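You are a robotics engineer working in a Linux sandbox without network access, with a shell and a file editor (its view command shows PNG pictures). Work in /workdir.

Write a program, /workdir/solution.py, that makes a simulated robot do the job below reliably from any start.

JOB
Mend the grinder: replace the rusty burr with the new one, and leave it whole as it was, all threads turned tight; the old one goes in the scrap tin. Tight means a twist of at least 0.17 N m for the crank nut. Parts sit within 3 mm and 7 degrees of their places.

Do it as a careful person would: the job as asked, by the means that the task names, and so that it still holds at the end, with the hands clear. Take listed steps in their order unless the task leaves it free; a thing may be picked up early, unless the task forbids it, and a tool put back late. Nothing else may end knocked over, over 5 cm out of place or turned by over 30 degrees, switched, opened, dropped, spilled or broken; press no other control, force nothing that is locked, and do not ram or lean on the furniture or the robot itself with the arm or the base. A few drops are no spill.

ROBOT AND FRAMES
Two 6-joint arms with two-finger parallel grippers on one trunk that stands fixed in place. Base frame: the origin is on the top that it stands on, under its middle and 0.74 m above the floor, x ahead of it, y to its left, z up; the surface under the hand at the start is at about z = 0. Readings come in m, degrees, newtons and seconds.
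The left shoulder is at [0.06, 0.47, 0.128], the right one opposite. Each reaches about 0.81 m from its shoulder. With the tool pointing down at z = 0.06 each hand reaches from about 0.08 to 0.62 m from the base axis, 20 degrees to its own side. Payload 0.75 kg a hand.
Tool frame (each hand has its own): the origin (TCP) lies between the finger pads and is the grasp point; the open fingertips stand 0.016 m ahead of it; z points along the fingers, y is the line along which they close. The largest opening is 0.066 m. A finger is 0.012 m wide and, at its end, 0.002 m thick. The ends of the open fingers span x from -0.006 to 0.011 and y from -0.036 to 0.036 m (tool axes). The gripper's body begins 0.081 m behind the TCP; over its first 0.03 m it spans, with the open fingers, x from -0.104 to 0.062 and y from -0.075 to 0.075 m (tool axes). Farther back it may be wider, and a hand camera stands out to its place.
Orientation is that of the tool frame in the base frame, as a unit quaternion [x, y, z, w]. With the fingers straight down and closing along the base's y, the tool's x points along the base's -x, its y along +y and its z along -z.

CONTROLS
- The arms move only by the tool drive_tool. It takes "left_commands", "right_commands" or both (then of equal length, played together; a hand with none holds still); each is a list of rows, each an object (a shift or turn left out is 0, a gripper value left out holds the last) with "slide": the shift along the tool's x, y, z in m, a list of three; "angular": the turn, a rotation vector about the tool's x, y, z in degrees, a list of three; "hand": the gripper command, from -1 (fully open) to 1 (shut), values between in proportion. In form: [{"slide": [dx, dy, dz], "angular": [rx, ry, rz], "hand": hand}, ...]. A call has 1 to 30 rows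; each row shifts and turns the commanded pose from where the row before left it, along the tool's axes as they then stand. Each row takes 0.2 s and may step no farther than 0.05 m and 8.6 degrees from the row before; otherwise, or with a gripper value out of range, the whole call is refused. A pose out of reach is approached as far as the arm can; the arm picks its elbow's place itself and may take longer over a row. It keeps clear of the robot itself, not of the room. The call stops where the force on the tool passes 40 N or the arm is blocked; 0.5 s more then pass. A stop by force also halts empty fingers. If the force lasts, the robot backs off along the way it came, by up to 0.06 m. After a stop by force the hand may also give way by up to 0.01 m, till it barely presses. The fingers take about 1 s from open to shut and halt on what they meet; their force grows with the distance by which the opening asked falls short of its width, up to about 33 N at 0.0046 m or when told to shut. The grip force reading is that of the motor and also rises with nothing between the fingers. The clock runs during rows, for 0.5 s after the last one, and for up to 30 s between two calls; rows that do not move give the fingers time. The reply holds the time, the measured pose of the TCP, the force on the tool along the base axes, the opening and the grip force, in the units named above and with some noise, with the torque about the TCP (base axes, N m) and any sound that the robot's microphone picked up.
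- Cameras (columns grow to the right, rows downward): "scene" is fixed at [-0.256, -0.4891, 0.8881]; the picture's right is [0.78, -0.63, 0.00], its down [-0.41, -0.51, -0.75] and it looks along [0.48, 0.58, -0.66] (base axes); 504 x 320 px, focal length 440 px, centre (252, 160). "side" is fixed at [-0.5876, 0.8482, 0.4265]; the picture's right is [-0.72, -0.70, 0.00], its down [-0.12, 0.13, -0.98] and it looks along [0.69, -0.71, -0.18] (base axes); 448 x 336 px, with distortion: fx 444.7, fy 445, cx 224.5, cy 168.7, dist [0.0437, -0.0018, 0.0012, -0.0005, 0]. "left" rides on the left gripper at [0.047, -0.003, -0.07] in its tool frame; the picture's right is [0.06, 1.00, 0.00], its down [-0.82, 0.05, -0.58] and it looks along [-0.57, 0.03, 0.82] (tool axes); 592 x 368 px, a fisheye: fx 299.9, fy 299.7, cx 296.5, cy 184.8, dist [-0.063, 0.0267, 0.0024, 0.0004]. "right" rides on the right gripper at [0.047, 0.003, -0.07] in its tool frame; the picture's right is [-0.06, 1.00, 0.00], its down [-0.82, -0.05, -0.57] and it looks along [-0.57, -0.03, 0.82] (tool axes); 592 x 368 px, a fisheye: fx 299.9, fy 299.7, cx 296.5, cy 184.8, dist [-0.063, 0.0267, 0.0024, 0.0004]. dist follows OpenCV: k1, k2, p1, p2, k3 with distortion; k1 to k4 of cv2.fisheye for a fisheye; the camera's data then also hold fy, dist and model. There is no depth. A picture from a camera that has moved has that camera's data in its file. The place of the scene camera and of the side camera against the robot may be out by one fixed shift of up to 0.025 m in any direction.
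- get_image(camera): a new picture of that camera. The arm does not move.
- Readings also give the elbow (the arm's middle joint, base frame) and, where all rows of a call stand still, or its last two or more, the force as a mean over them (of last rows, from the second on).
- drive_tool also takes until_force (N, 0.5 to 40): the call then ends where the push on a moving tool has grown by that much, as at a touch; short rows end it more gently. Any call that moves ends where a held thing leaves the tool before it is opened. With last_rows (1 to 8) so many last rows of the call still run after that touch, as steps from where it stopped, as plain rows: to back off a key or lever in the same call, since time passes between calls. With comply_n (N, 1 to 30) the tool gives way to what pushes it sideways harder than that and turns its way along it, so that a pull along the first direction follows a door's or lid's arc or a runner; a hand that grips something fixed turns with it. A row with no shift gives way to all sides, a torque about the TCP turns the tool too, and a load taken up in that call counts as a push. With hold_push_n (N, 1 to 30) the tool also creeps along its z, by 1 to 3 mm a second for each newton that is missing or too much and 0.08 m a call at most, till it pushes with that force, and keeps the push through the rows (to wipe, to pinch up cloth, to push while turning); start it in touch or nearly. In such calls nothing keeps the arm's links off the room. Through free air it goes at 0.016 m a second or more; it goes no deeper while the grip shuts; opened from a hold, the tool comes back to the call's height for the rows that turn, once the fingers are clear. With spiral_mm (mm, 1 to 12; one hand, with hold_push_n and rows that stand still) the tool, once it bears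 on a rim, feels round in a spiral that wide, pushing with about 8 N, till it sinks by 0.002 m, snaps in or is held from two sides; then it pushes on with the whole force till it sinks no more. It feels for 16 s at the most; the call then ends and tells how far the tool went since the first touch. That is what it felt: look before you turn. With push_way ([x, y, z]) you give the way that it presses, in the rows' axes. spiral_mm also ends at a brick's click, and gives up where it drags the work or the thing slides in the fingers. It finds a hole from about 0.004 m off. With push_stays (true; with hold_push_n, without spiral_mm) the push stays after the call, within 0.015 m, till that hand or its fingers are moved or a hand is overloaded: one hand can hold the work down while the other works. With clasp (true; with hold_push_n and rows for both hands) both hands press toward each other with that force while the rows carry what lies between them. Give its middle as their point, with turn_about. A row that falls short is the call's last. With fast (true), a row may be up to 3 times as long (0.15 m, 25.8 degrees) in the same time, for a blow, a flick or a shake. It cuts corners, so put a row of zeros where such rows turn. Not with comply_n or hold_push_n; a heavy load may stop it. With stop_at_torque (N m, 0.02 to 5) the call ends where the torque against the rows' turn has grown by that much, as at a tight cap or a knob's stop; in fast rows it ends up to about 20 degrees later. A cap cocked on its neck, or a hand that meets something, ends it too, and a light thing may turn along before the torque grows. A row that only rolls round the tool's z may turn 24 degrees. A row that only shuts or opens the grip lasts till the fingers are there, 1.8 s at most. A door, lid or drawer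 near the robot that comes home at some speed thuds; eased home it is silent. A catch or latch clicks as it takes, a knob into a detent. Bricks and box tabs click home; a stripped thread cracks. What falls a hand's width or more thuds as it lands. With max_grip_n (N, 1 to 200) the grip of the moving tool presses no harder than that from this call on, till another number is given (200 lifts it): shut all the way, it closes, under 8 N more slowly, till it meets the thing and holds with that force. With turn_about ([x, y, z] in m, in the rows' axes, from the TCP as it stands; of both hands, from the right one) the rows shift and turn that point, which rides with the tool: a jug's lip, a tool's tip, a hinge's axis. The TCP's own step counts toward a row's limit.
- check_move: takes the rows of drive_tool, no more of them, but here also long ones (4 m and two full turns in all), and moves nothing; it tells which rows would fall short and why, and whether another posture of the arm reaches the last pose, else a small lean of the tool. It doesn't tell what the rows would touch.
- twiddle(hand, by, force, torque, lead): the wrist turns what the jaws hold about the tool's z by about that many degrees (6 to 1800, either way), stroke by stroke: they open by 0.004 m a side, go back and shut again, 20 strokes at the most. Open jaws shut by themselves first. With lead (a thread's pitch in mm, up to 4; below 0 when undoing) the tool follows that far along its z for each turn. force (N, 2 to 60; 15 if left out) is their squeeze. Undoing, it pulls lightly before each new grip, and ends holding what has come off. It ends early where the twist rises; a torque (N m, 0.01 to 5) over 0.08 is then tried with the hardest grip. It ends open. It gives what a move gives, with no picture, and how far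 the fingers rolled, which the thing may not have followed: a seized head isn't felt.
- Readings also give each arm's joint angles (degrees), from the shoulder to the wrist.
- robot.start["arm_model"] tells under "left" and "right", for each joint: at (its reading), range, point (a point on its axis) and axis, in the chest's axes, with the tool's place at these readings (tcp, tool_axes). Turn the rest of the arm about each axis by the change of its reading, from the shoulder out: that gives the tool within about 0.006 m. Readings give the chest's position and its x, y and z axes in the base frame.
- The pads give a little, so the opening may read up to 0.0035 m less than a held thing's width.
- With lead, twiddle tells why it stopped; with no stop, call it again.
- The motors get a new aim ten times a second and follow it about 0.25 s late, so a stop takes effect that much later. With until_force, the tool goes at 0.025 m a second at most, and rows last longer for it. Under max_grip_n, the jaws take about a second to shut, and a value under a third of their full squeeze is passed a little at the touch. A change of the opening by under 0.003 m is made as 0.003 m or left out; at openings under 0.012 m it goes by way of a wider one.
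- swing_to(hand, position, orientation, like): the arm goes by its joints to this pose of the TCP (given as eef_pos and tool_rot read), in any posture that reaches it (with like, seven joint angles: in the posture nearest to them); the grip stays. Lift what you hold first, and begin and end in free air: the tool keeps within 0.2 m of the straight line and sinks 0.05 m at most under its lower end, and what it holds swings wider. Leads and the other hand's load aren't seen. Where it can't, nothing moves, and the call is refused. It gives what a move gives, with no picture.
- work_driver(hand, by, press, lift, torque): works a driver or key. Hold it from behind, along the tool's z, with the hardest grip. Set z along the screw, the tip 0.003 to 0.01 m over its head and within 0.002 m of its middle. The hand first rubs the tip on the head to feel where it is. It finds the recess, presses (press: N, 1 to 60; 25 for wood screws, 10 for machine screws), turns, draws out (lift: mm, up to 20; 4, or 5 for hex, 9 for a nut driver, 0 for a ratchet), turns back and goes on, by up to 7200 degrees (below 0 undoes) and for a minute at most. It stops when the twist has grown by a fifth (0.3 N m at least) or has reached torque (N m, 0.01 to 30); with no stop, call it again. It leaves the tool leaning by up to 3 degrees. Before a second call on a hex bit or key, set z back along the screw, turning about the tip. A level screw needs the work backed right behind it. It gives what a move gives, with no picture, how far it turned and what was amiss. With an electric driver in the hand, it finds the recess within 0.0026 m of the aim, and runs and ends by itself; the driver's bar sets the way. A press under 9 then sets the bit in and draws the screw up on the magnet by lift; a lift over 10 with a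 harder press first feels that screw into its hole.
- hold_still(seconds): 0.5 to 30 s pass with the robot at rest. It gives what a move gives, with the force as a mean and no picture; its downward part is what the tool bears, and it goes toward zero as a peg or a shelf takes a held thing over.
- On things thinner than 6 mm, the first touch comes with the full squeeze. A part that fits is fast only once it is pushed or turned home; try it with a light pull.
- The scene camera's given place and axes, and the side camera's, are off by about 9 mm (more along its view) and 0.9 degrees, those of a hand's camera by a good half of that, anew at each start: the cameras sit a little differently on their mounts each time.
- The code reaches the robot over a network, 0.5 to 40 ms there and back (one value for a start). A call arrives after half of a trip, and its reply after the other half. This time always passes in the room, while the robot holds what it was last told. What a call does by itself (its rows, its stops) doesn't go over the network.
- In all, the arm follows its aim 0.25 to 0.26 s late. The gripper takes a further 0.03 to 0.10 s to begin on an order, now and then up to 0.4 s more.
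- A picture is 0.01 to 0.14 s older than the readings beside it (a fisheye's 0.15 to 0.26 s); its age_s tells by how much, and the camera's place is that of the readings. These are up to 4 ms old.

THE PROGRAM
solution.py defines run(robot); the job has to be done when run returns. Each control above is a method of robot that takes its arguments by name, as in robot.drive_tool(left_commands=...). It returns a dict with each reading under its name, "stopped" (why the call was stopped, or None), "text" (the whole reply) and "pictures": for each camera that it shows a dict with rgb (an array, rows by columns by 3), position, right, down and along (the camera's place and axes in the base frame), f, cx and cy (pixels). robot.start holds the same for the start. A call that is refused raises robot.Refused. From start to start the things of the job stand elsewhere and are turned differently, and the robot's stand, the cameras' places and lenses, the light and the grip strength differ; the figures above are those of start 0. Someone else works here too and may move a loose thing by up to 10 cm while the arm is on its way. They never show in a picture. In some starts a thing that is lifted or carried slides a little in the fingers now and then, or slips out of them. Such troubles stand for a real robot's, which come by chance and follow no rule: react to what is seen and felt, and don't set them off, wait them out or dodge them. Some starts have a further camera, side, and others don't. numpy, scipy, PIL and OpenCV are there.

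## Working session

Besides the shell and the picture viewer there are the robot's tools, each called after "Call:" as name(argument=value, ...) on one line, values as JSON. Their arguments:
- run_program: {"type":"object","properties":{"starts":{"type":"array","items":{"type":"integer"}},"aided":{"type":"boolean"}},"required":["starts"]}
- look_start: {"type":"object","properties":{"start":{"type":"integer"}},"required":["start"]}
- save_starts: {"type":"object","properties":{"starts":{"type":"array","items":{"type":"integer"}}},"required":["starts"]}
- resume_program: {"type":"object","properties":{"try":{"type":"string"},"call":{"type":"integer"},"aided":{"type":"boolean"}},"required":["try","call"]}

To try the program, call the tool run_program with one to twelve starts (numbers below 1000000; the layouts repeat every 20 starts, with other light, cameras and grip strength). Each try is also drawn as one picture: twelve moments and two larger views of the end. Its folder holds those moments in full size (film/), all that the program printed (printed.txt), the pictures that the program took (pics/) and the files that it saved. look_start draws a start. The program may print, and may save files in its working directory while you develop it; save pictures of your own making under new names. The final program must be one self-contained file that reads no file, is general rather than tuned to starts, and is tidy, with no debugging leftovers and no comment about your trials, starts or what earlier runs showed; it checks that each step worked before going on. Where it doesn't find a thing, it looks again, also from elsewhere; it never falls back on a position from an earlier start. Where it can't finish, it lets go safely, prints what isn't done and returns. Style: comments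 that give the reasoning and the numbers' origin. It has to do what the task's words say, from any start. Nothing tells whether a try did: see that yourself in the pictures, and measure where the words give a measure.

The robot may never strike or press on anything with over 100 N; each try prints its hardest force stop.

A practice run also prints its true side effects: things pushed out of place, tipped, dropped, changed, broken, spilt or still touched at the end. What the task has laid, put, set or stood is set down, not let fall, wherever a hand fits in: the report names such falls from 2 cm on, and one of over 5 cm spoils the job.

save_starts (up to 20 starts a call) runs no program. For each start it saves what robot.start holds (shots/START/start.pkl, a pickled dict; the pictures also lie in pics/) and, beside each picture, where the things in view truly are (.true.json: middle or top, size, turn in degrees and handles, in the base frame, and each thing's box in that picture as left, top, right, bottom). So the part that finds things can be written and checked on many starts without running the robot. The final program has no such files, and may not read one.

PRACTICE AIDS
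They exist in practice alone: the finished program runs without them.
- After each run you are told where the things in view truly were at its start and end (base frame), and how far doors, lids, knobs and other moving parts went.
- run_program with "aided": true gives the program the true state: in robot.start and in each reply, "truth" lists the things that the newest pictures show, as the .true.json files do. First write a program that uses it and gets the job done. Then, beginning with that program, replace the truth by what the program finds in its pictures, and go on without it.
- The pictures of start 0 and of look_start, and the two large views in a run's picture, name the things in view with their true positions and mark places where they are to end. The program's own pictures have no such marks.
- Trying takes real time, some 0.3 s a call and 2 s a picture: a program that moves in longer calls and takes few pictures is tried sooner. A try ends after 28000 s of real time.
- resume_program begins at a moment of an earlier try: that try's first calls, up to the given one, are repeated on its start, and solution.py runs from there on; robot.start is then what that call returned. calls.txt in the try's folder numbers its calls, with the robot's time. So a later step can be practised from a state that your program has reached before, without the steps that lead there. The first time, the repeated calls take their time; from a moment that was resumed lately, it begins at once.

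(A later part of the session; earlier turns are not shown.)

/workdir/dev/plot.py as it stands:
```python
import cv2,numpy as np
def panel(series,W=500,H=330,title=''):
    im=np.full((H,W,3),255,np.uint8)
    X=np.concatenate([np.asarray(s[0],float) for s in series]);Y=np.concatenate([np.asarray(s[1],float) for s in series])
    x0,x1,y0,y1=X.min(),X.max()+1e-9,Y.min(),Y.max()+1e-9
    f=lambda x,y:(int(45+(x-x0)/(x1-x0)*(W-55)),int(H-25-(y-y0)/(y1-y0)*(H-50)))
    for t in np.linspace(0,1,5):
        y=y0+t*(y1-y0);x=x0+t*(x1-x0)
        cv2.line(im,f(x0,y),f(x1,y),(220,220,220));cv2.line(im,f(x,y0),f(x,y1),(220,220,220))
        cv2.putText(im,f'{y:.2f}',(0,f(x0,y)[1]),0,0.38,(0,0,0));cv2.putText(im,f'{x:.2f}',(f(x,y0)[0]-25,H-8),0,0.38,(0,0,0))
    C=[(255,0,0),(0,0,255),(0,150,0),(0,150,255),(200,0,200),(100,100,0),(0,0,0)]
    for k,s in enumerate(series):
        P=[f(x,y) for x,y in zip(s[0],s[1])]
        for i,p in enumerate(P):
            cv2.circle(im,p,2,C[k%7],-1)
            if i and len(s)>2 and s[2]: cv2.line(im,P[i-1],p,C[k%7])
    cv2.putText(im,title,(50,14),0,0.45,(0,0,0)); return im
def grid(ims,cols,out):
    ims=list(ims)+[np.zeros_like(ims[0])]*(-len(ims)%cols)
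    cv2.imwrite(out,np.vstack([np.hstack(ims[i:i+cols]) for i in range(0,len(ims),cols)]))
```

```bash
cd /workdir && cat src/e_room.py src/f_scene.py
```

```text
# ---------------------------------------------------------------- finding things

def table_grid(cell):
    x, y = np.meshgrid(np.arange(-0.15, 0.75, cell), np.arange(-0.7, 0.7, cell), indexing="ij")
    return np.dstack([x, y, 0 * x])


def disc(radius, cell):
    n = math.ceil(radius / cell)
    return np.hypot(*np.mgrid[-n:n + 1, -n:n + 1]) * cell


def candidates(view, thing, on=0.0, count=4):
    """Upright poses at which the picture, seen as a map from above, shows the thing's blob."""
    inner, outer = thing.radii
    cell = max(2 * MM, outer / 12)
    grid = table_grid(cell) + (thing.anchor[2] - thing.foot + on) * UP
    like, shown = (np.float32(a) for a in view.match(thing.stuff, grid))
    r = disc(1.9 * outer, cell)

    def mean(mask):
        mask = np.float32(mask / mask.sum())
        return cv2.filter2D(like, -1, mask) / np.maximum(cv2.filter2D(shown, -1, mask), 0.7)

    score = mean((r >= inner) & (r <= outer)) - mean((r > 1.4 * outer) & (r < 1.9 * outer))
    for _ in range(count):
        i, j = np.unravel_index(score.argmax(), score.shape)
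        if score[i, j] < 0.2:
            return
        score[np.linalg.norm(grid - grid[i, j], axis=2) < 1.5 * outer] = 0
        poses = [pose(grid[i, j], rot(yaw * UP)) @ pose(-thing.anchor)
                 for yaw in (np.arange(0, thing.period, 3 * DEG) if thing.marks else [0.0])]
        if thing.marks:
            stuff, points = thing.marks
            marked = view.match(stuff, np.array([apply(T, points) for T in poses]))[0].mean(1)
            poses = [poses[(marked + np.roll(marked, 1) + np.roll(marked, -1)).argmax()]]
        yield poses[0]


def measure(view, thing, guess, spread, others=(), solids=None, about=None, **options):
    """Fits a thing near the pose guess; others are (thing, pose) pairs that may hide it."""
    eye = inv(view.T)
    hiding = [(solid, eye @ T) for other, T in others for solid in other.solids]
    spread = np.array(spread) * np.repeat([MM, DEG], 3)
    if thing.period is None and about is None:
        spread[5] = 1e-4
    found = fit(view, lambda T: outline(view, solids or thing.solids, T, hiding, spacing=4),
                eye @ guess, spread, thing.middle if about is None else about, **options)
    trace(view, thing, solids or thing.solids, hiding, guess, found)  #D
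    return found._replace(T=view.T @ found.T)


def convincing(found):
    return found.share > 0.55 and found.count >= 16


# ---------------------------------------------------------------- where there is room

class Room:
    """Maps of the table: the heights of what stands on it, and where it was seen to be bare."""

    CELL = 5 * MM
    # Room kept round obstacles, sideways and above: at the least, and by choice.
    MARGINS = ((7 * MM, 3 * MM), (25 * MM, 18 * MM))

    def __init__(self, shoulders):
        self.grid = table_grid(self.CELL)
        self.robot = np.float32(self.within((0, 0), 0.06))
        for shoulder in shoulders:
            self.robot += 0.03 * self.within(shoulder, 0.14) + 0.12 * self.within(shoulder, 0.07)
        # Till the leaflet is found, its height may be met anywhere.
        self.leaflet = np.full_like(self.robot, 0.265)

    def within(self, place, radius):
        return np.linalg.norm(self.grid[..., :2] - place[:2], axis=2) < radius

    def cells(self, points):
        cells = np.round((points[..., :2] - self.grid[0, 0, :2]) / self.CELL).astype(int)
        return np.clip(cells, 0, np.array(self.robot.shape) - 1)

    def at(self, chart, points):
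        cells = self.cells(points)
        return chart[cells[..., 0], cells[..., 1]]

    def heights(self, things):
        heights = np.maximum(self.robot, self.leaflet)
        for thing in things:
            for solid in thing.solids:
                points, layer = apply(thing.T, solid.hull), np.zeros_like(heights)
                cv2.fillConvexPoly(layer, cv2.convexHull(np.int32(self.cells(points)[:, ::-1])),
                                   float(points[:, 2].max()))
                heights = np.maximum(heights, layer)
        return heights

    def floors(self, things):
        """For each of the margins, the height that any point of the hand has to stay above."""
        heights = self.heights(things)
        return [cv2.dilate(np.where(heights > 0, heights + above, -1).astype(np.float32),
                           np.uint8(disc(beside, self.CELL) <= beside + MM))
                for beside, above in self.MARGINS]

    def depths(self, floors, hand, T, points):
        """How far the tool at T has to rise to clear each floor; the forearm counts too."""
        wrist, elbow = hand.links(T)
        side = 0.03 * way(hand.bearing(wrist) + math.pi / 2)
        arm = np.linspace(wrist, elbow, 16) - 0.035 * UP
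        points = np.vstack([apply(T, points), arm, arm + side, arm - side])
        return np.array([(self.at(floor, points) - points[:, 2]).max() for floor in floors])

    def bare(self, view):
        """Where a picture shows the table top, and which cells it shows at all."""
        like, shown = view.match("table", self.grid)
        return cv2.medianBlur(np.float32(like), 3) > 0.5, shown

    def find_leaflet(self, views):
        """The leaflet is an easel 0.42 m wide: find its foot line, with table before it and
        paper behind it. From there it rises to 0.265 m within 0.09 m and is 0.195 m deep."""
        table = np.any([self.bare(view)[0] for view in views], 0)
        paper = np.any([view.match("steel", self.grid)[0] > 0.5 for view in views], 0) & ~table
        chart = np.float32(paper) - table
        x, y = np.mgrid[-45:46, -45:46] * self.CELL
        best = (0.3, None, None)
        for yaw in np.arange(-60, 61, 2) * DEG:
            depth, along = x * math.cos(yaw) + y * math.sin(yaw), y * math.cos(yaw) - x * math.sin(yaw)
            mask = np.sign(depth) * (np.abs(depth) < 0.03) * (np.abs(along) < 0.21)
            score = cv2.filter2D(chart, -1, np.float32(mask / np.abs(mask).sum()))
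            if score.max() > best[0]:
                best = (score.max(), self.grid.reshape(-1, 3)[score.argmax()], yaw)
        _, foot, yaw = best
        say("leaflet", best[0], foot, yaw and yaw / DEG)  #D
        if foot is None:
            return False
        depth, along = (self.grid - foot) @ way(yaw), (self.grid - foot) @ way(yaw + math.pi / 2)
        self.leaflet = np.float32(np.clip(depth * 0.265 / 0.09, 0.01, 0.265)
                                  * ((depth > -5 * MM) & (depth < 0.2) & (np.abs(along) < 0.22)))
        return True

    def route(self, floors, hand, goal, points):
        """The shortest way to goal: straight or bowed to a side, and lifted over what is below."""
        start, best = hand.T, (math.inf, None)
        line = goal[:3, 3] - start[:3, 3]
        turn = abs(hand.roll_at(goal) - hand.roll_at(start))
        shares = np.linspace(0, 1, 3 + int(max(np.linalg.norm(line) / 0.012, turn / (5 * DEG))))
        straight = [hand.between(start, goal, share) for share in shares]
        aside = way(math.atan2(line[1], line[0]) + math.pi / 2)
        for bow in (0, 0.06, -0.06, 0.12, -0.12, 0.2, -0.2):
            poses = [pose(bow * math.sin(math.pi * s) * aside) @ T for s, T in zip(shares, straight)]
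            least, wanted = np.array([self.depths(floors, hand, T, points) for T in poses]).T
            most = np.array([hand.headroom(T) for T in poses])
            lifts = np.minimum(taut(shares, np.clip(wanted, 0, 0.3)), most)
            poses = [raised(T, lift) for T, lift in zip(poses, lifts)]
            if (least > lifts).any() or min(apply(T, points)[:, 2].min() for T in poses) < 0:
                continue
            poses.append(goal)
            places = np.array([T[:3, 3] for T in [start] + poses])
            cost = (np.linalg.norm(np.diff(places, axis=0), axis=1).sum() + abs(bow)
                    + 10 * np.clip(wanted - lifts, 0, 0.03).max())
            best = min(best, (cost, poses), key=lambda option: option[0])
        return best[1]


def taut(x, y):
    """The heights of a string pulled tight over the points (x, y)."""
    corners = []
    for point in zip(x, y):
        while len(corners) > 1:
            (x0, y0), (x1, y1) = corners[-2:]
            if (y1 - y0) * (point[0] - x0) > (point[1] - y0) * (x1 - x0):
                break
            corners.pop()
        corners.append(point)
    return np.interp(x, *zip(*corners))


# ---------------------------------------------------------------- what is where

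class Scene:
    """Knows where the things are, moves the hands among them and looks at them."""

    def __init__(self, robot):
        self.hands = [Hand(robot, "left"), Hand(robot, "right")]
        self.room = Room([hand.shoulder for hand in self.hands])
        self.body, self.tin = body(), tin()
        self.nut, self.crank, self.hopper = nut(), crank(), hopper()
        self.old, self.new = burr("rusty burr", "rust", "rust"), burr("new burr", "steel", "mirror")
        self.everything = [self.body, self.tin, self.nut, self.crank, self.hopper, self.old, self.new]
        # How unsure the joint offsets of both arms are, and the grinder's x, y and turn.
        self.doubt = np.diag(np.r_[np.tile([0.6, 0.7, 0.9, 2.5, 2.5, 2.5], 2) * DEG,
                                   0.05, 0.05, 10 * DEG] ** 2)

    def things(self, *but):
        held = [hand.load for hand in self.hands]
        return [thing for thing in self.everything
                if thing.T is not None and thing not in held and thing not in but]

    def over(self, below, place, reach):
        return below.T is not None and (np.abs(apply(inv(below.T), place)[:2]) < reach).all()

    def mounted(self, thing):
        return thing.T is not None and self.over(self.body, thing.T[:3, 3], 0.06)

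    def grinder(self):
        return [thing for thing in self.things() if self.mounted(thing)]

    def misfit(self, part):
        """Shift and turn of a part against its place in the grinder."""
        about = pose(part.foot * UP)
        error = gap(about, inv(self.body.T) @ part.T @ about)
        error[5] = wrap(error[5], part.period) if part.period else 0
        return error

    def lies(self, part):
        """Seated means well within the task's 3 mm and 7 degrees."""
        if self.mounted(part):
            error = self.misfit(part)
            near = np.linalg.norm(error[:3]) < 2.5 * MM and np.linalg.norm(error[3:]) < 6.5 * DEG
            return "seat" if near else "grinder"
        return "tin" if self.over(self.tin, part.T[:3, 3], (0.05, 0.04)) else "table"

    # ------------------------------------------------------------ moving about

    def shape(self, hand):
        points = hand_points(hand.width)
        return np.vstack([points, hand.load.points(hand.held)]) if hand.load else points

    def travel(self, hand, goal):
        """One arm moves at a time, while the other waits over its own side of the table."""
        for other in self.hands:
            if other is not hand:
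                self.rest(other)
        self.go(hand, goal)

    def go(self, hand, goal):
        route = self.room.route(self.room.floors(self.things()), hand, goal, self.shape(hand))
        if route is None:
            raise Setback(f"the {hand.side} hand has no clear way to {np.round(goal[:3, 3], 2)}")
        if not hand.load:
            route = route[:-2:2] + route[-2:]
        hand.line(*route, step=0.015 if hand.load else 0.027)

    def rest(self, hand):
        place = (0.28, hand.shoulder[1], 0.32)
        if np.linalg.norm(hand.T[:3, 3] - place) > 0.05:
            self.go(hand, pose(place, downward(0)))

    def viewpoint(self, hand, target, distance, heading=None):
        """A pose that shows target just under the fingertips, 22 degrees from the tool's z."""
        heading = hand.bearing(target) if heading is None else heading
        floors, shape = self.room.floors(self.things()), self.shape(hand)
        heights = self.room.heights([thing for thing in self.things()
                                     if not self.over(thing, target, 0.03)])
        options = []
        for turn, lean, further in itertools.product((0, 25, -25, 50, -50, 90, -90),
                                                     (0, 10, 20, 30), (1, 1.25, 1.6)):
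            R = downward(heading + turn * DEG, lean * DEG)
            eye = target - distance * further * R @ (-math.sin(22 * DEG), 0, math.cos(22 * DEG))
            T, sight = pose(eye - R @ hand.eye[:3, 3], R), np.linspace(eye, target, 30)[:-3]
            cost = abs(turn) / 60 + lean / 30 + 2 * (further - 1) + hand.strain(T)
            if (cost < math.inf and hand.headroom(T) > 0
                    and self.room.depths(floors, hand, T, shape)[1] < 0):
                hidden = self.leaflet_found and (self.room.at(heights, sight) > sight[:, 2]).any()
                options.append((cost + 3 * hidden, T))
        return min(options, key=lambda option: option[0])[1] if options else None

    def look_at(self, hand, target, distance, heading=None):
        T = self.viewpoint(hand, target, distance, heading)
        if T is None:
            return None
        if np.linalg.norm(gap(hand.T, T) * (1, 1, 1, 0.1, 0.1, 0.1)) > 0.015:
            self.travel(hand, T)
        return hand.look()

    def nearest(self, place):
        busy = [hand for hand in self.hands if hand.load]
        return busy[0] if busy else min(
            self.hands, key=lambda hand: np.linalg.norm(hand.shoulder[:2] - place[:2]))

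    # ------------------------------------------------------------ measuring

    def around(self, place, *but):
        """What may hide a thing at place."""
        return ([(thing, thing.T) for thing in self.things(*but) if thing.seen
                 and np.linalg.norm(thing.T[:2, 3] - place[:2]) < 0.2]
                + [(hand.load, hand.T @ hand.held) for hand in self.hands
                   if hand.load and hand.load not in but])

    def calibrate(self, hand, view, found):
        """The grinder stands upright and fast, so its picture tells how far the joints' readings
        are off. A Kalman step; the offsets drift a little with posture and load."""
        mine = slice(0, 6) if hand is self.hands[0] else slice(6, 12)
        in_camera, about = inv(view.T) @ found.T @ self.body.middle, self.body.middle

        def error(x):
            camera = hand.fk(hand.q + x[mine])[0] @ hand.eye
            return gap(about, inv(upright(x[12], x[13], 0, x[14])) @ camera @ in_camera)

        P = self.doubt
        P[mine, mine] += np.eye(6) * (0.1 * DEG) ** 2
        noise = (np.linalg.inv(found.info + np.eye(6))
                 + np.diag(np.repeat([0.1 * MM, 0.1 * DEG], 3) ** 2))
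        x = before = np.r_[self.hands[0].offset, self.hands[1].offset, self.body.T[:2, 3],
                           yaw_of(self.body.T)]
        say("  calibrate", hand.side, mmdeg(error(x)), round(found.share, 2), found.count)  #D
        for _ in range(3):
            J = np.array([error(x + 1e-6 * unit) - error(x) for unit in np.eye(15)]).T / 1e-6
            gain = P @ J.T @ np.linalg.inv(J @ P @ J.T + noise)
            x = before - gain @ (error(x) + J @ (before - x))
        self.doubt = P - gain @ J @ P
        hand.offset = x[mine]
        self.hands[0].offset, self.hands[1].offset = x[:6], x[6:12]
        shift = upright(x[12], x[13], 0, x[14]) @ inv(self.body.T)
        for thing in self.grinder():
            thing.T = shift @ thing.T
        view.T = hand.T @ hand.eye

    def sight(self, hand, view):
        """Corrects a hand by the grinder, if the picture shows enough of it."""
        whole = [self.body] + [self.hopper] * (self.hopper in self.things() and self.hopper.seen
                                               and self.lies(self.hopper) == "seat")
        solids = [solid for thing in whole for solid in thing.solids]
        others = self.around(self.body.T[:3, 3], *whole)
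        for options in ({"reaches": (6, 4, 3, 2, 2)}, {"shift": 24}):
            found = measure(view, self.body, self.body.T, (4, 4, 4, 1.5, 1.5, 1.5), others, solids,
                            **options)
            if convincing(found) and found.count > 60:
                self.calibrate(hand, view, found)
                return True
        return False

    def face_grinder(self, hand, heading=None):
        """A close picture of the grinder, by which the hand has been corrected."""
        heading = hand.bearing(self.body.T[:3, 3]) if heading is None else heading
        for turn, distance in ((0, 0.22), (0, 0.28), (30, 0.25), (-30, 0.25)):
            view = self.look_at(hand, self.body.T[:3, 3] + 0.11 * UP, distance, heading + turn * DEG)
            if view and self.sight(hand, view):
                return view
        raise Setback("the grinder is not to be seen where it stood")

    def spot(self, view, thing):
        """Finds a thing standing on the table or in the tin: where it was, else anywhere."""
        known = [] if thing.T is None else [thing.T]
        for guess in itertools.chain(known, candidates(view, thing)):
            place = apply(guess, thing.anchor)
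            if self.over(self.body, place, (0.066, 0.082)) or self.room.at(
                    self.room.leaflet * self.leaflet_found, place) > 0.03:
                continue
            in_tin = thing is not self.tin and self.over(self.tin, place, 0.05)
            yaw = yaw_of(guess)
            if known and thing.period:
                yaw = yaw_of(thing.T) + wrap(yaw - yaw_of(thing.T), thing.period)
            guess = thing.standing(*guess[:2, 3], yaw, TIN_FLOOR * in_tin)
            found = measure(view, thing, guess, (8, 8, 3, 0.6, 0.6, 10),
                            self.around(place, thing, self.tin))
            if convincing(found):
                self.note(thing, found.T)
                return True
        return False

    def note(self, thing, T):
        middle = (T @ thing.middle)[:3, 3]
        thing.T, thing.seen = upright(*middle, yaw_of(T)) @ inv(thing.middle), True
        say("  note", thing.name, versus(thing))  #D

    def spot_mounted(self, view, part):
        """Finds a part on the grinder: in its seat, or stuck on the way there."""
        others, best = self.around(self.body.T[:3, 3], part), NO_FIT
        yaw = yaw_of(self.body.T)
        for height in [0] + part.gates + [THREAD] * (part is self.nut):
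            for turn in np.arange(0, part.period or 1, 20 * DEG) if height else [0]:
                guess = upright(*self.body.T[:2, 3], height, yaw + turn)
                found = measure(view, part, guess, (1.5, 1.5, 3, 2, 2, 8), others,
                                about=pose(part.pad * UP))
                best = max(best, found, key=lambda f: f.share * convincing(f))
            if best.share > 0.7:
                break
        if convincing(best):
            if part.period and abs(wrap(yaw_of(best.T) - yaw_of(part.T))) > part.period / 2:
                best = best._replace(T=best.T @ upright(0, 0, 0, part.period))
            part.T, part.seen = best.T, True
            say("  mounted", part.name, mmdeg(self.misfit(part)), round(best.share, 2), versus(part))  #D
        return convincing(best)

    def weigh(self, hand, view):
        """Measures how the part sits in the fingers. They centre it between them and keep it
        parallel to them, but it may slide or swing along the pads."""
        part, best = hand.load, NO_FIT
        others, pad = self.around(hand.T[:3, 3], part), pose(PAD)
        for swing in (0, 8, -8, 18, -18):
            held = pad @ pose(R=rot([0, swing * DEG, 0])) @ inv(pad) @ hand.held
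            found = measure(view, part, hand.T @ held, (3, 1, 3, 1, 4, 3), others,
                            about=inv(held) @ pad)
            best = max(best, found, key=lambda f: f.share * convincing(f))
            if best.share > 0.75:
                break
        if convincing(best):
            held = inv(hand.T) @ best.T
            say("  weigh", part.name, mmdeg(gap(hand.held @ pose(part.pad * UP), held @ pose(part.pad * UP))), round(best.share, 2), best.count)  #D
            hand.held = held
        return convincing(best)

    # ------------------------------------------------------------ searching

    def lookouts(self, near):
        """Pictures of the table, beginning at the place near and going farther and farther."""
        places = [np.array([x, y, 0.0]) for x in (0.12, 0.27, 0.42) for y in np.linspace(-0.4, 0.4, 6)]
        places.sort(key=lambda place: np.linalg.norm(place[:2] - near[:2]))
        first = near * (1, 1, 0)
        for place, turn, distance in ([(first, 0, 0.25), (first, 50, 0.33)]
                                      + [(place, 0, 0.38) for place in places]):
            hand = self.nearest(place)
            if self.room.at(self.room.leaflet * self.leaflet_found, place) < 0.1:
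                view = self.look_at(hand, place, distance, hand.bearing(place) + turn * DEG)
                if view:
                    yield view

    def locate(self, thing, hand=None):
        """Looks for a thing where it was last, then round about."""
        near = self.body.T[:3, 3] if thing.T is None else apply(thing.T, thing.middle[:3, 3])
        thing.seen = False
        if thing.T is not None and self.over(self.body, near, 0.11) and near[2] > 0.09:
            hand = hand or self.nearest(near)
            for turn in (0, 50):
                view = self.face_grinder(hand, heading_of(hand.T) + turn * DEG if hand.roll_at(hand.T) ** 2 < 1
                                         else hand.bearing(near) + turn * DEG)
                if self.spot_mounted(view, thing):
                    return
            thing.T = None
        elif hand:
            view = self.look_at(hand, near, 0.2, heading_of(hand.T))
            if view and self.spot(view, thing):
                return
        if not any(self.spot(view, thing) for view in self.lookouts(near)):
            raise Trouble(f"the {thing.name} is not to be found")

    def find_grinder(self, hand):
        """Finds the whole grinder with a hand whose readings may still be off by degrees."""
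        solids = self.body.solids + self.hopper.solids + self.crank.solids
        side = np.sign(hand.shoulder[1])
        places = [(x, side * y, 0.1) for y in (0.05, 0.2, -0.1, 0.35) for x in (0.25, 0.15, 0.38)]
        if self.body.T is not None:
            places = [self.body.T[:3, 3] + 0.1 * UP] + places
        for place in places:
            view = self.look_at(hand, np.array(place), 0.32)
            for guess in candidates(view, self.body) if view else ():
                found = max((measure(view, self.body, upright(*guess[:3, 3], yaw * DEG),
                                     (15, 15, 15, 4, 4, 10), (), solids,
                                     reaches=(16, 12, 9, 6, 4, 3, 2, 2))
                             for yaw in range(0, 360, 30)), key=lambda f: f.share * f.count)
                if convincing(found) and found.count > 100:
                    if self.body.T is None:
                        for thing in (self.body, self.nut, self.crank, self.hopper, self.old):
                            thing.T, thing.seen = upright(*found.T[:2, 3], 0, yaw_of(found.T)), True
                    self.calibrate(hand, view, found)
                    return True
        return False

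    def survey(self):
        """Each hand is corrected by the grinder from three sides and then maps its half."""
        self.leaflet_found, views = False, []
        hands = sorted(self.hands, key=lambda hand: abs(hand.T[1, 3]))
        for hand in hands:
            if not self.find_grinder(hand):
                raise Trouble(f"the {hand.side} hand does not find the grinder")
            place = self.body.T[:3, 3]
            for turn in (-40, 40):
                view = self.look_at(hand, place + 0.1 * UP, 0.28, hand.bearing(place) + turn * DEG)
                if view and self.sight(hand, view):
                    views.append(view)
            for out, heading in ((0.05, 0), (0.2, 0)):
                view = self.look_at(hand, place + (0.05, out * np.sign(hand.shoulder[1]), 0), 0.38, heading)
                if view:
                    views.append(view)
        self.leaflet_found = self.room.find_leaflet(views)
        if not self.leaflet_found:
            raise Trouble("the leaflet is not to be found, so it cannot be kept clear of")
        # From here on the grinder is the fixed point that the hands are corrected by.
        self.doubt[12:], self.doubt[:, 12:] = 0, 0
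        say("survey", versus(self.body), [hand.offset / DEG for hand in self.hands])  #D
        for thing in (self.tin, self.new):
            if not any(self.spot(view, thing) for view in views):
                self.locate(thing)
```

```bash
cd /workdir && cat src/g_job.py; cat dev/debug.py build.py show.py dev/load.py
```

```text
# ---------------------------------------------------------------- the job

PITCH = 1 * MM
THREAD = 6 * MM
STROKE = 160 * DEG
NUT_OPEN = 0.036
TIGHT = 0.17
TRIES = 8


class Job(Scene):
    """Takes the parts from place to place."""

    # ------------------------------------------------------------ choosing grips and places

    def effort(self, floors, hand, part, T, lift):
        """How awkward it is for the open hand to stand at T and to rise by lift from there."""
        strain = max(hand.strain(T), hand.strain(raised(T, lift)))
        if strain == math.inf:
            return strain
        least, wanted = self.room.depths(floors, hand, T, part.hand_shape)
        return math.inf if least > 0 else strain + 25 * np.clip(wanted, 0, 0.04)

    def goals(self, part, where):
        """The poses that would do for a part, and the floors and the lift that go with them."""
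        if where == "tin":
            poses = [part.standing(*self.tin.T[:2, 3], yaw * DEG, TIN_FLOOR) for yaw in range(0, 360, 15)]
            return poses, self.room.floors(self.things(part, self.tin)), 0.05
        step = 2 * math.pi if part is self.hopper else part.period or 15 * DEG
        poses = [self.body.T @ upright(0, 0, 0, yaw) for yaw in np.arange(0, 6.2, step)]
        return poses, self.room.floors(self.things(part, *self.grinder())), part.clear + 4 * MM

    def best_goal(self, hand, part, grip, poses, floors, lift):
        return min(((self.effort(floors, hand, part, P @ grip, lift), P) for P in poses),
                   key=lambda option: option[0])

    def plan(self, part, where):
        """Hand, grip and goal for a part. The goal is None where it has to go onto the table,
        be it to stay there or for the other hand to take it on."""
        if self.mounted(part):
            _, floors, lift = self.goals(part, "seat")
            lift -= self.misfit(part)[2]
        else:
            floors, lift = self.room.floors(self.things(part, self.tin)), 0.03
        goals = None if where == "table" else self.goals(part, where)
        options = []
        for hand, (grip, cost) in itertools.product(self.hands, part.grips):
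            cost += self.effort(floors, hand, part, part.T @ grip, lift)
            if cost < math.inf:
                options.append((cost + 3, hand, grip, None))
                if goals:
                    more, goal = self.best_goal(hand, part, grip, *goals)
                    options.append((cost + more, hand, grip, goal))
        if not options:
            raise Trouble(f"neither hand can take the {part.name} where it lies")
        cost, hand, grip, goal = min(options, key=lambda option: option[0])
        say("plan", part.name, where, hand.side, round(cost, 2), "turn", round(heading_of(grip) / DEG), "lean", round(180 - tilt_of(grip) / DEG), "direct" if goal is not None else "park")  #D
        return hand, grip, goal

    def parking(self, hand, part, grip, where):
        """A place on the table with room round it, seen to be bare, from which the part can go on
        to where it is wanted."""
        target = self.tin if where == "tin" else self.body
        taker = hand if where == "table" else min(
            self.hands, key=lambda other: np.linalg.norm(other.shoulder[:2] - target.T[:2, 3]))
        floors = self.room.floors(self.things(part))
        taken = self.room.heights(self.things(part)) > 0
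        if part is not self.new and not self.mounted(self.new):
            taken |= self.room.within(self.new.T[:3, 3], 0.06)
        space = cv2.distanceTransform(np.uint8(~taken), cv2.DIST_L2, 5) * Room.CELL
        options = []
        for place in self.room.grid[::4, ::4].reshape(-1, 3):
            away = np.linalg.norm(place - self.body.T[:3, 3])
            if away > 0.36 or place[0] < 0.06 or self.room.at(space, place) < 0.04:
                continue
            for turn in (0, 30, -30, 60, -60):
                P = part.standing(*place[:2], hand.bearing(place) + turn * DEG - heading_of(grip))
                if hand.strain(P @ grip) == math.inf:
                    continue
                free = self.room.at(space, part.points(P)).min()
                if free > 0.025:
                    again = P @ upright(0, 0, 0, taker.bearing(place) - hand.bearing(place)) @ grip
                    options.append((3 * away + 20 * max(0, 0.07 - free) + sum(
                        self.effort(floors, who, part, T, 0.08)
                        for who, T in ((hand, P @ grip), (taker, again))), P))
        options = [P for cost, P in sorted(options, key=lambda option: option[0]) if cost < math.inf]
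        for _ in range(5):
            if not options:
                break
            P = options[0]
            view = None if hand.load else self.look_at(hand, (P @ part.middle)[:3, 3], 0.3)
            if view is None:
                return P
            bare, shown = self.room.bare(view)
            if not self.mounted(self.new) and part is not self.new:
                before = self.new.T
                if self.spot(view, self.new) and np.linalg.norm(gap(before, self.new.T)[:3]) > 0.02:
                    return self.parking(hand, part, grip, where)
            near = lambda chart: cv2.blur(np.float32(chart), (9, 9))
            doubtful, covered = near(~bare), near(shown & ~bare)
            for option in options[:60]:
                if self.room.at(doubtful, part.points(option)).max() < 0.1:
                    say("parking", part.name, option[:2, 3], round(yaw_of(option) / DEG))  #D
                    return option
            options = [P for P in options[1:] if self.room.at(covered, part.points(P)).max() < 0.1]
        raise Trouble(f"there is no room on the table for the {part.name}")

    # ------------------------------------------------------------ taking

    def reach_for(self, hand, part, grip):
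        """Brings the open fingers round a part, looking twice on the way."""
        if self.mounted(part):
            hand.jaws(OPEN)
            self.face_grinder(hand, heading_of(part.T @ grip))
            T = self.upright_on_shaft(part) @ grip
            self.travel(hand, raised(T, min(0.022, hand.headroom(T))))
            self.sight(hand, hand.look())
        else:
            hand.jaws(OPEN)
            for back, up in ((0.045, 0.075), (0.005, 0.03)):
                before, T = part.T, part.T @ grip
                self.travel(hand, pose(up * UP - back * way(heading_of(T))) @ T)
                part.seen = False
                if not self.spot(hand.look(), part):
                    raise Setback(f"the {part.name} is not where it was")
                if np.linalg.norm(gap(before @ grip, part.T @ grip) * (1, 1, 1, 0, 0, 0.1)) > 0.025:
                    raise Setback(f"the {part.name} has been moved")
            T = part.T @ grip
            hand.line(raised(T, 0.025))
        if part.opening < OPEN:
            hand.jaws(part.opening)
        hand.line(raised(T, 3 * MM), step=0.007)
        hand.settle(T, within=0.7 * MM)
        say("  at grip", mmdeg(gap(T, hand.T)))  #D

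    def upright_on_shaft(self, part):
        error = self.misfit(part)
        if self.lies(part) == "seat":
            error[:3] = 0
        return upright(*(self.body.T @ pose(error[:3]))[:3, 3], yaw_of(part.T))

    def pick(self, hand, part, grip):
        self.reach_for(hand, part, grip)
        if part is self.nut and self.mounted(part):
            self.unscrew(hand)
        else:
            hand.take(part)

    def lift(self, hand):
        """Straight up till the part is off the shaft or the table; then a look at it."""
        part = hand.load
        P = hand.T @ hand.held
        on_shaft = self.over(self.body, P[:3, 3], 0.03)
        rise = part.clear + 8 * MM - P[2, 3] if on_shaft else 0.02 - (P[2, 3] + part.foot)
        if rise > 0:
            T = raised(hand.T, min(rise, hand.headroom(hand.T)))
            hand.line(T, step=0.005)
            hand.settle(T, within=1.5 * MM, tries=3)
        if not self.weigh(hand, hand.look()):
            say("  not weighed")  #D

    def unscrew(self, hand):
        """Strokes of the wrist till a light pull lifts the nut. The fingers centre the arm on the
        nut as they turn, so it is left where they put it."""
        part = self.nut
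        left = THREAD - self.misfit(part)[2]
        for _ in range(14):
            hand.take(part)
            hand.load = None
            start = hand.q[5]
            hand.roll(STROKE)
            lead = PITCH * (hand.q[5] - start) / (2 * math.pi)
            left -= lead
            hand.nudge(lead)
            say("  stroke", round(left / MM, 1), hand.T[:3, 3] * 1000, hand.width, hand.twist)  #D
            if left < 0.4 * PITCH:
                before, command = hand.T[2, 3], hand.command
                hand.line(raised(hand.T, 9 * MM), step=0.003, touching=True)
                say("  pull", (hand.T[2, 3] - before) * 1000, hand.force)  #D
                if hand.T[2, 3] - before > 4 * MM:
                    part.T = hand.T @ inv(part.grips[0][0])
                    return hand.take(part)
                hand.send([command])
            hand.jaws(NUT_OPEN)
            hand.roll(-STROKE)
        raise Setback("the nut does not come off")

    # ------------------------------------------------------------ putting

    def height(self, hand, T):
        return hand.T[2, 3] - T[2, 3]

    def release(self, hand):
        part = hand.load
        hand.relax()
        hand.let_go(part.opening)
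        hand.line(raised(hand.T, min(0.03, hand.headroom(hand.T))), step=0.006)

    def set_down(self, hand, goal):
        """Lowers the part till the arm stops following its command."""
        part = hand.load
        self.travel(hand, raised(goal @ inv(hand.held), 0.035))
        view = hand.look()
        self.weigh(hand, view)
        if self.over(self.tin, goal[:3, 3], 0.03):
            if not self.spot(view, self.tin):
                self.locate(self.tin)
            if not self.over(self.tin, goal[:3, 3], 0.012):
                raise Setback("the tin has been moved")
        T = goal @ inv(hand.held)
        hand.line(raised(T, 0.008), step=0.007)
        hand.settle(raised(T, 0.006), within=1.5 * MM, tries=3)
        for depth in (3, 6, 9):
            hand.line(raised(T, -depth * MM), step=0.003, touching=True)
            if self.height(hand, T) > (2.5 - depth) * MM:
                break
        say("  down", mmdeg(gap(T, hand.T)), depth, hand.force)  #D
        self.release(hand)

    def creep(self, hand, T, lowest):
        """Down in steps of 2 mm, keeping to the axis, as far as lowest or till something bars it."""
        for height in np.arange(self.height(hand, T) - 2 * MM, lowest - MM, -2 * MM):
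            hand.settle(raised(T, height), within=0.3 * MM, tries=1)
            say("    creep", round(height / MM, 1), mmdeg(gap(T, hand.T)), hand.force)  #D
            if self.height(hand, T) - height > 3 * MM:
                break

    def wiggle(self, hand, goal, lowest):
        """Bears lightly on the part and circles it, turning it to and fro, till it sinks."""
        T, start = goal @ inv(hand.held), self.height(hand, goal @ inv(hand.held))
        for radius, turn in itertools.product((0.8, 1.6, 2.6), (0, 3, -3)):
            hand.line(*[pose(radius * MM * way(a) + (start - 3.5 * MM) * UP) @ goal
                        @ upright(0, 0, 0, turn * radius / 1.6 * DEG) @ inv(hand.held)
                        for a in np.arange(0, 6.3, 0.52)], touching=True)
            say("    wiggle", radius, turn, mmdeg(gap(T, hand.T)), hand.force)  #D
            if self.height(hand, T) < max(lowest, start - 2.5 * MM):
                return True
        return False

    def insert(self, hand, goal):
        """Threads the part onto the shaft and takes it down to its seat."""
        part = hand.load
        hover = raised(goal @ inv(hand.held), part.clear + 8 * MM)
        hover = raised(hover, min(0, hand.headroom(hover)))
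        self.travel(hand, hover)
        for gate in part.gates:
            T = goal @ inv(hand.held)
            if self.height(hand, T) > gate + 8 * MM and gate != part.gates[0] or part.clear > gate and gate == part.gates[0]:
                hand.settle(raised(T, self.height(hand, T)), within=1.5 * MM, tries=3)
                hand.line(raised(T, gate + 6 * MM), step=0.005)
            if gate == part.gates[0]:
                view = hand.look()
                self.sight(hand, view)
                if not self.weigh(hand, view):
                    raise Setback(f"the {part.name} is not to be made out in the fingers")
                T = goal @ inv(hand.held)
                hand.settle(raised(T, gate + 4 * MM), within=0.35 * MM)
                say("  over gate", mmdeg(gap(T, hand.T)), versus(part, hand))  #D
            self.creep(hand, T, gate - 5 * MM)
            if self.height(hand, T) > gate - 3 * MM and not self.wiggle(hand, goal, gate - 3 * MM):
                raise Setback(f"the {part.name} does not go on")
        seat = THREAD if part is self.nut else 0
        self.creep(hand, T, seat - 4 * MM)
        if self.height(hand, T) > seat + 3 * MM and not self.wiggle(hand, goal, seat + 2 * MM):
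            raise Setback(f"the {part.name} does not go home")
        say("  home", mmdeg(gap(T, hand.T)), versus(part, hand))  #D
        if part is self.nut:
            self.tighten(hand, T, self.run_down(hand))
        else:
            self.release(hand)

    def run_down(self, hand):
        """Strokes till the twist rises. Returns what the wrist reads while the nut runs freely."""
        idle, part = [], self.nut
        for _ in range(12):
            start = hand.q[5]
            if hand.roll(-STROKE, step=8 * DEG, stop_at_torque=0.1):
                break
            idle.append(hand.twist)
            say("  stroke", hand.T[:3, 3] * 1000, hand.width, hand.twist)  #D
            hand.nudge(PITCH * (hand.q[5] - start) / (2 * math.pi))
            hand.let_go(NUT_OPEN)
            hand.roll(STROKE)
            hand.jaws(0)
            if abs(hand.width - part.width) > 3 * MM:
                raise Setback("the nut has come off the shaft")
        else:
            raise Setback("the nut does not take the thread")
        hand.let_go(NUT_OPEN)
        return np.median(idle) if idle else hand.twist

    def tighten(self, hand, T, idle):
        """Small steps from rest, till the twist beyond the wrist's friction is safely over TIGHT.
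        Each bite is short, since the fingers walk off a nut that no longer turns."""
        self.tight = False
        for bite in range(4):
            start = self.body.T @ self.nut.grip(heading_of(T) + (8 - 8 * bite) * DEG, 0)
            hand.roll(hand.ik(start, hand.q)[5])
            hand.settle(start, within=0.7 * MM)
            hand.jaws(0)
            twists = []
            while len(twists) < 8 and not self.tight:
                hand.roll(hand.command[5] - 2 * DEG)
                twists.append(hand.twist - idle)
                self.tight = len(twists) > 1 and np.mean(twists[-2:]) > 1.3 * TIGHT
            say("  bite", idle, np.array(twists), hand.width, mmdeg(gap(start, hand.T)))  #D
            hand.relax()
            hand.jaws(NUT_OPEN)
            if self.tight:
                break
        hand.line(raised(hand.T, min(0.03, hand.headroom(hand.T))), step=0.006)

    # ------------------------------------------------------------ the steps

    def bring(self, part, where):
        """Takes a part to the "table", the "tin" or its "seat", and sees that it is there."""
        hand = None
        for _ in range(TRIES):
            try:
                if not (hand and hand.load):
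                    if not part.seen:
                        self.locate(part, hand)
                    if self.lies(part) == where:
                        return
                    hand, grip, goal = self.plan(part, where)
                    spare = self.parking(hand, part, grip, where) if goal is None else None
                    self.pick(hand, part, grip)
                self.lift(hand)
                if spare is None:
                    cost, goal = self.best_goal(hand, part, inv(hand.held), *self.goals(part, where))
                    if cost == math.inf:
                        spare = self.parking(hand, part, inv(hand.held), where)
                if spare is not None:
                    turn = heading_of(spare @ grip) - heading_of(spare @ inv(hand.held))
                    self.set_down(hand, spare @ upright(0, 0, 0, 0 if part.period else turn))
                elif where == "tin":
                    self.set_down(hand, goal)
                else:
                    self.insert(hand, goal)
            except Setback as setback:
                print(f"Trying again: {setback}.")
                say("SETBACK", setback)  #D
                if hand and not hand.load:
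                    hand.jaws(max(hand.width, part.opening))
        raise Trouble(f"the {part.name} could not be brought to the {where}")

    def steps(self):
        return [("find the grinder, the new burr and the tin", self.survey),
                ("take the crank nut off", lambda: self.bring(self.nut, "table")),
                ("take the crank off", lambda: self.bring(self.crank, "table")),
                ("take the hopper off", lambda: self.bring(self.hopper, "table")),
                ("put the rusty burr in the tin", lambda: self.bring(self.old, "tin")),
                ("seat the new burr", lambda: self.bring(self.new, "seat")),
                ("put the hopper back", lambda: self.bring(self.hopper, "seat")),
                ("put the crank back", lambda: self.bring(self.crank, "seat")),
                ("screw the crank nut tight", lambda: self.bring(self.nut, "seat"))]

    def leave(self):
        for hand in self.hands:
            self.rest(hand)


def run(robot):
    robot = recorded(robot)  #D
    job = Job(robot)
    job, first = resumed(job)  #D
    steps = job.steps()
    del steps[:first]  #D
    try:
        while steps:
            say("=====", steps[0][0]); checkpoint(job, 9 - len(steps))  #D
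            steps[0][1]()
            steps.pop(0)
    except (Trouble, robot.Refused) as trouble:
        print(f"Stopped: {trouble}. Not done: {'; '.join(name for name, _ in steps)}.")
        say("STOPPED", trouble)  #D
    job.leave()
    say("END", len(steps), robot.last["t"])  #D
# ---- development helpers, prepended to the development build only
import pickle, os, sys, time, json
import numpy as np
np.set_printoptions(suppress=True, precision=2, linewidth=220)
RESUME = None
class Rec:
    def __init__(s, robot):
        s.robot=robot; s.start=robot.start; s.Refused=robot.Refused; s.n=0; s.f=open('out.txt','w'); s.last=robot.start
        s.truth={}; s.log=open('log.pkl','wb'); s.pics=0; s.fits=open('fits.pkl','wb'); s.t0=time.time()
        s.keep('start',{},robot.start)
    def keep(s,n,k,r):
        for t in r.get('truth') or []:
            if 'centre' in t or 'top' in t: s.truth[t['name']]=dict(t,call=s.n)
        if 't' in r: s.last=r
        pickle.dump((n,k,r),s.log); s.log.flush()
    def __getattr__(s,n):
        def f(**k):
            r=getattr(s.robot,n)(**k); s.n+=1
            if n=='get_image': s.pics+=1
            s.keep(n,k,r)
            if r.get('stopped'): say('  stopped:',r['stopped'][:110])
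            for l in r.get('text','').split('\n'):
                if 'sound' in l.lower() or 'heard' in l.lower(): say('  ',l[:150])
            return r
        return f
REC=None
def recorded(robot):
    global REC
    REC=Rec(robot); return REC
def say(*a):
    if REC is None: print(*a)
    else: print(f'[{REC.n} p{REC.pics} {REC.last.get("t",0):.0f}s]',*a,file=REC.f,flush=True)
def mmdeg(g): return np.r_[g[:3]*1000,g[3:]/DEG]
NAMES={'grinder':'grinder hopper','crank':'grinder crank','hopper':'grinder hopper'}
def versus(thing,hand=None):
    T=thing.T if hand is None else hand.T@hand.held
    m=(T@thing.middle)[:3,3]
    s=f'at {np.round(m*1000,1)} yaw {yaw_of(T)/DEG:.1f} tilt {tilt_of(T)/DEG:.1f}'
    t=REC and REC.truth.get(NAMES.get(thing.name,thing.name))
    if t: s+=f' | truth@{t["call"]} {np.array(t.get("centre",t.get("top")))*1000} yaw {t.get("yaw",0)+90} tilt {t.get("tilt")}'
    return s
def trace(view,thing,solids,hiding,guess,found):
    if REC is None: return
    if not hasattr(view,'n'): view.n=REC.pics
    e=outline(view,solids,found.T,hiding,4) if found.count else outline(view,solids,inv(view.T)@guess,hiding,4)
    g=np.zeros(0,bool)
    if len(e.pixels):
        off,sure=find_edges(view,e,2); g=(sure>0)&(np.abs(off)<1.2)
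    pickle.dump(dict(pic=view.n,call=REC.n,name=thing.name,px=e.pixels,good=g,share=found.share,count=found.count,T=found.T,guess=inv(view.T)@guess,cam=view.T),REC.fits); REC.fits.flush()
def checkpoint(job,k):
    class P(pickle.Pickler):
        def persistent_id(p,o):
            if o is REC: return 'robot'
            if isinstance(o,type) and globals().get(o.__name__) is o: return 'class:'+o.__name__
    P(open(f'ck{k}.pkl','wb')).dump((REC.n,job)); say('checkpoint',k,'call',REC.n)
def resumed(job):
    if not RESUME: return job,0
    class U(pickle.Unpickler):
        def persistent_load(p,i): return REC if i=='robot' else globals()[i[6:]]
    REC.n,old=U(open(f'/workdir/runs/{RESUME[0]}/ck{RESUME[1]}.pkl','rb')).load()
    for a,b in zip(old.everything,job.everything):
        T,seen=a.T,a.seen; a.__dict__.update(b.__dict__); a.T,a.seen=T,seen
    for k,v in job.__dict__.items(): old.__dict__.setdefault(k,v)
    return old,RESUME[1]
"""python3 build.py dev [run step] | final"""
import sys,glob,re
src=''.join(open(f).read() for f in sorted(glob.glob('/workdir/src/*.py')))
if sys.argv[1]=='dev':
    src=open('/workdir/dev/debug.py').read()+src
    if len(sys.argv)>2: src=src.replace('RESUME = None',f'RESUME = ({sys.argv[2]!r},{int(sys.argv[3])})')
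else:
    src=''.join(l for l in src.splitlines(True) if not l.rstrip().endswith('#D'))
compile(src,'solution.py','exec')
open('/workdir/solution.py','w').write(src); print(len(src.splitlines()),'lines')
"""show.py run pics(comma / a-b) [scale] [cols] : pictures with the last fit of each thing drawn"""
import sys; sys.path.insert(0,'/workdir/dev')
from load import *
run=sys.argv[1]; P=pictures(run); F=list(stream(f'/workdir/runs/{run}/fits.pkl'))
idx=[]
for a in sys.argv[2].split(','):
    a=a.split('-'); idx+=range(int(a[0]),min(len(P)-1,int(a[-1]))+1)
s=float(sys.argv[3]) if len(sys.argv)>3 else 1; cols=int(sys.argv[4]) if len(sys.argv)>4 else 3
ims=[]
for i in idx:
    v=View(P[i][0]); best={}
    for f in F:
        if f['pic']==i and f['share']>=best.get(f['name'],{'share':-1})['share']: best[f['name']]=f
    sets=[]
    if len(sys.argv)<=5:
        for f in best.values(): sets+=[(f['px'][f['good']],(255,255,0)),(f['px'][~f['good']],(255,0,255))]
    ims.append(draw(v,sets,s=s,text=f'{i} {P[i][1][0]} '+' '.join(f"{n} {f['share']:.2f}/{f['count']}" for n,f in best.items())))
grid(ims,cols,'/workdir/v/a.png')
import glob,pickle,sys
import numpy as np
np.set_printoptions(suppress=True,precision=2,linewidth=200)
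exec(compile(open('/workdir/dev/debug.py').read()+''.join(open(f).read() for f in sorted(glob.glob('/workdir/src/*.py'))),'core','exec'))
from plot import grid
def draw(view,sets,s=2,crop=None,gain=1,text=None):
    im=cv2.resize(np.clip(view.rgb[:,:,::-1]*gain,0,255).astype(np.uint8),None,fx=s,fy=s,interpolation=cv2.INTER_CUBIC)
    for uv,c in sets:
        for u in uv: cv2.circle(im,tuple(np.round(((u+0.5)*s-0.5)*8).astype(int)),8,c,-1,cv2.LINE_AA,3)
    if view.fisheye: im=im[::-1,::-1]
    if crop: im=im[int(crop[1]*s):int(crop[3]*s),int(crop[0]*s):int(crop[2]*s)]
    im=np.ascontiguousarray(im)
    if text: cv2.putText(im,text,(3,14),0,0.5,(0,255,255),1)
    return im
def marks(view,edge):
    if len(edge.pixels)==0: return []
    off,sure=find_edges(view,edge,2); g=(sure>0)&(np.abs(off)<1.2)
    return [(edge.pixels[g],(255,255,0)),(edge.pixels[~g],(255,0,255))]
def shots(path,cam=None):
    L=pickle.load(open(path+'/log.pkl','rb')); out=[]; last=L[0][2]
    for n,k,r in L:
        if n=='note' : continue
        if 'left_eef_pos' in r: last=r
        if n=='get_image' and (cam is None or k['camera']==cam): out.append((View(r['pictures'][k['camera']]),last,k['camera'],r.get('truth')))
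    return L[0][2],out
def read_pose(r,cam): return pose(r[cam+'_eef_pos'],Rotation.from_quat(r[cam+'_tool_rot']).as_matrix())

def stream(path):
    f=open(path,'rb')
    while True:
        try: yield pickle.load(f)
        except (EOFError,pickle.UnpicklingError): return
def pictures(run):
    out=[None]; last=None
    for n,k,r in stream(f'/workdir/runs/{run}/log.pkl'):
        if 'left_eef_pos' in r: last=r
        if n=='get_image': out.append((r['pictures'][k['camera']],k['camera'],last,r.get('truth')))
    return out
```

```bash
cd /workdir && python3 show.py 016_start0 44-52 1 3; ls runs/ | tail -8; ls runs/016_start0 | head -40
```

```text
010_start0
011_start0
012_start0
013_start0
014_start0
015_start0
016_start0
016_start4
calls.txt
ck0.pkl
ck1.pkl
ck2.pkl
ck3.pkl
ck4.pkl
ck5.pkl
film
film.png
fits.pkl
log.pkl
out.txt
pics
printed.txt
solution.py
```

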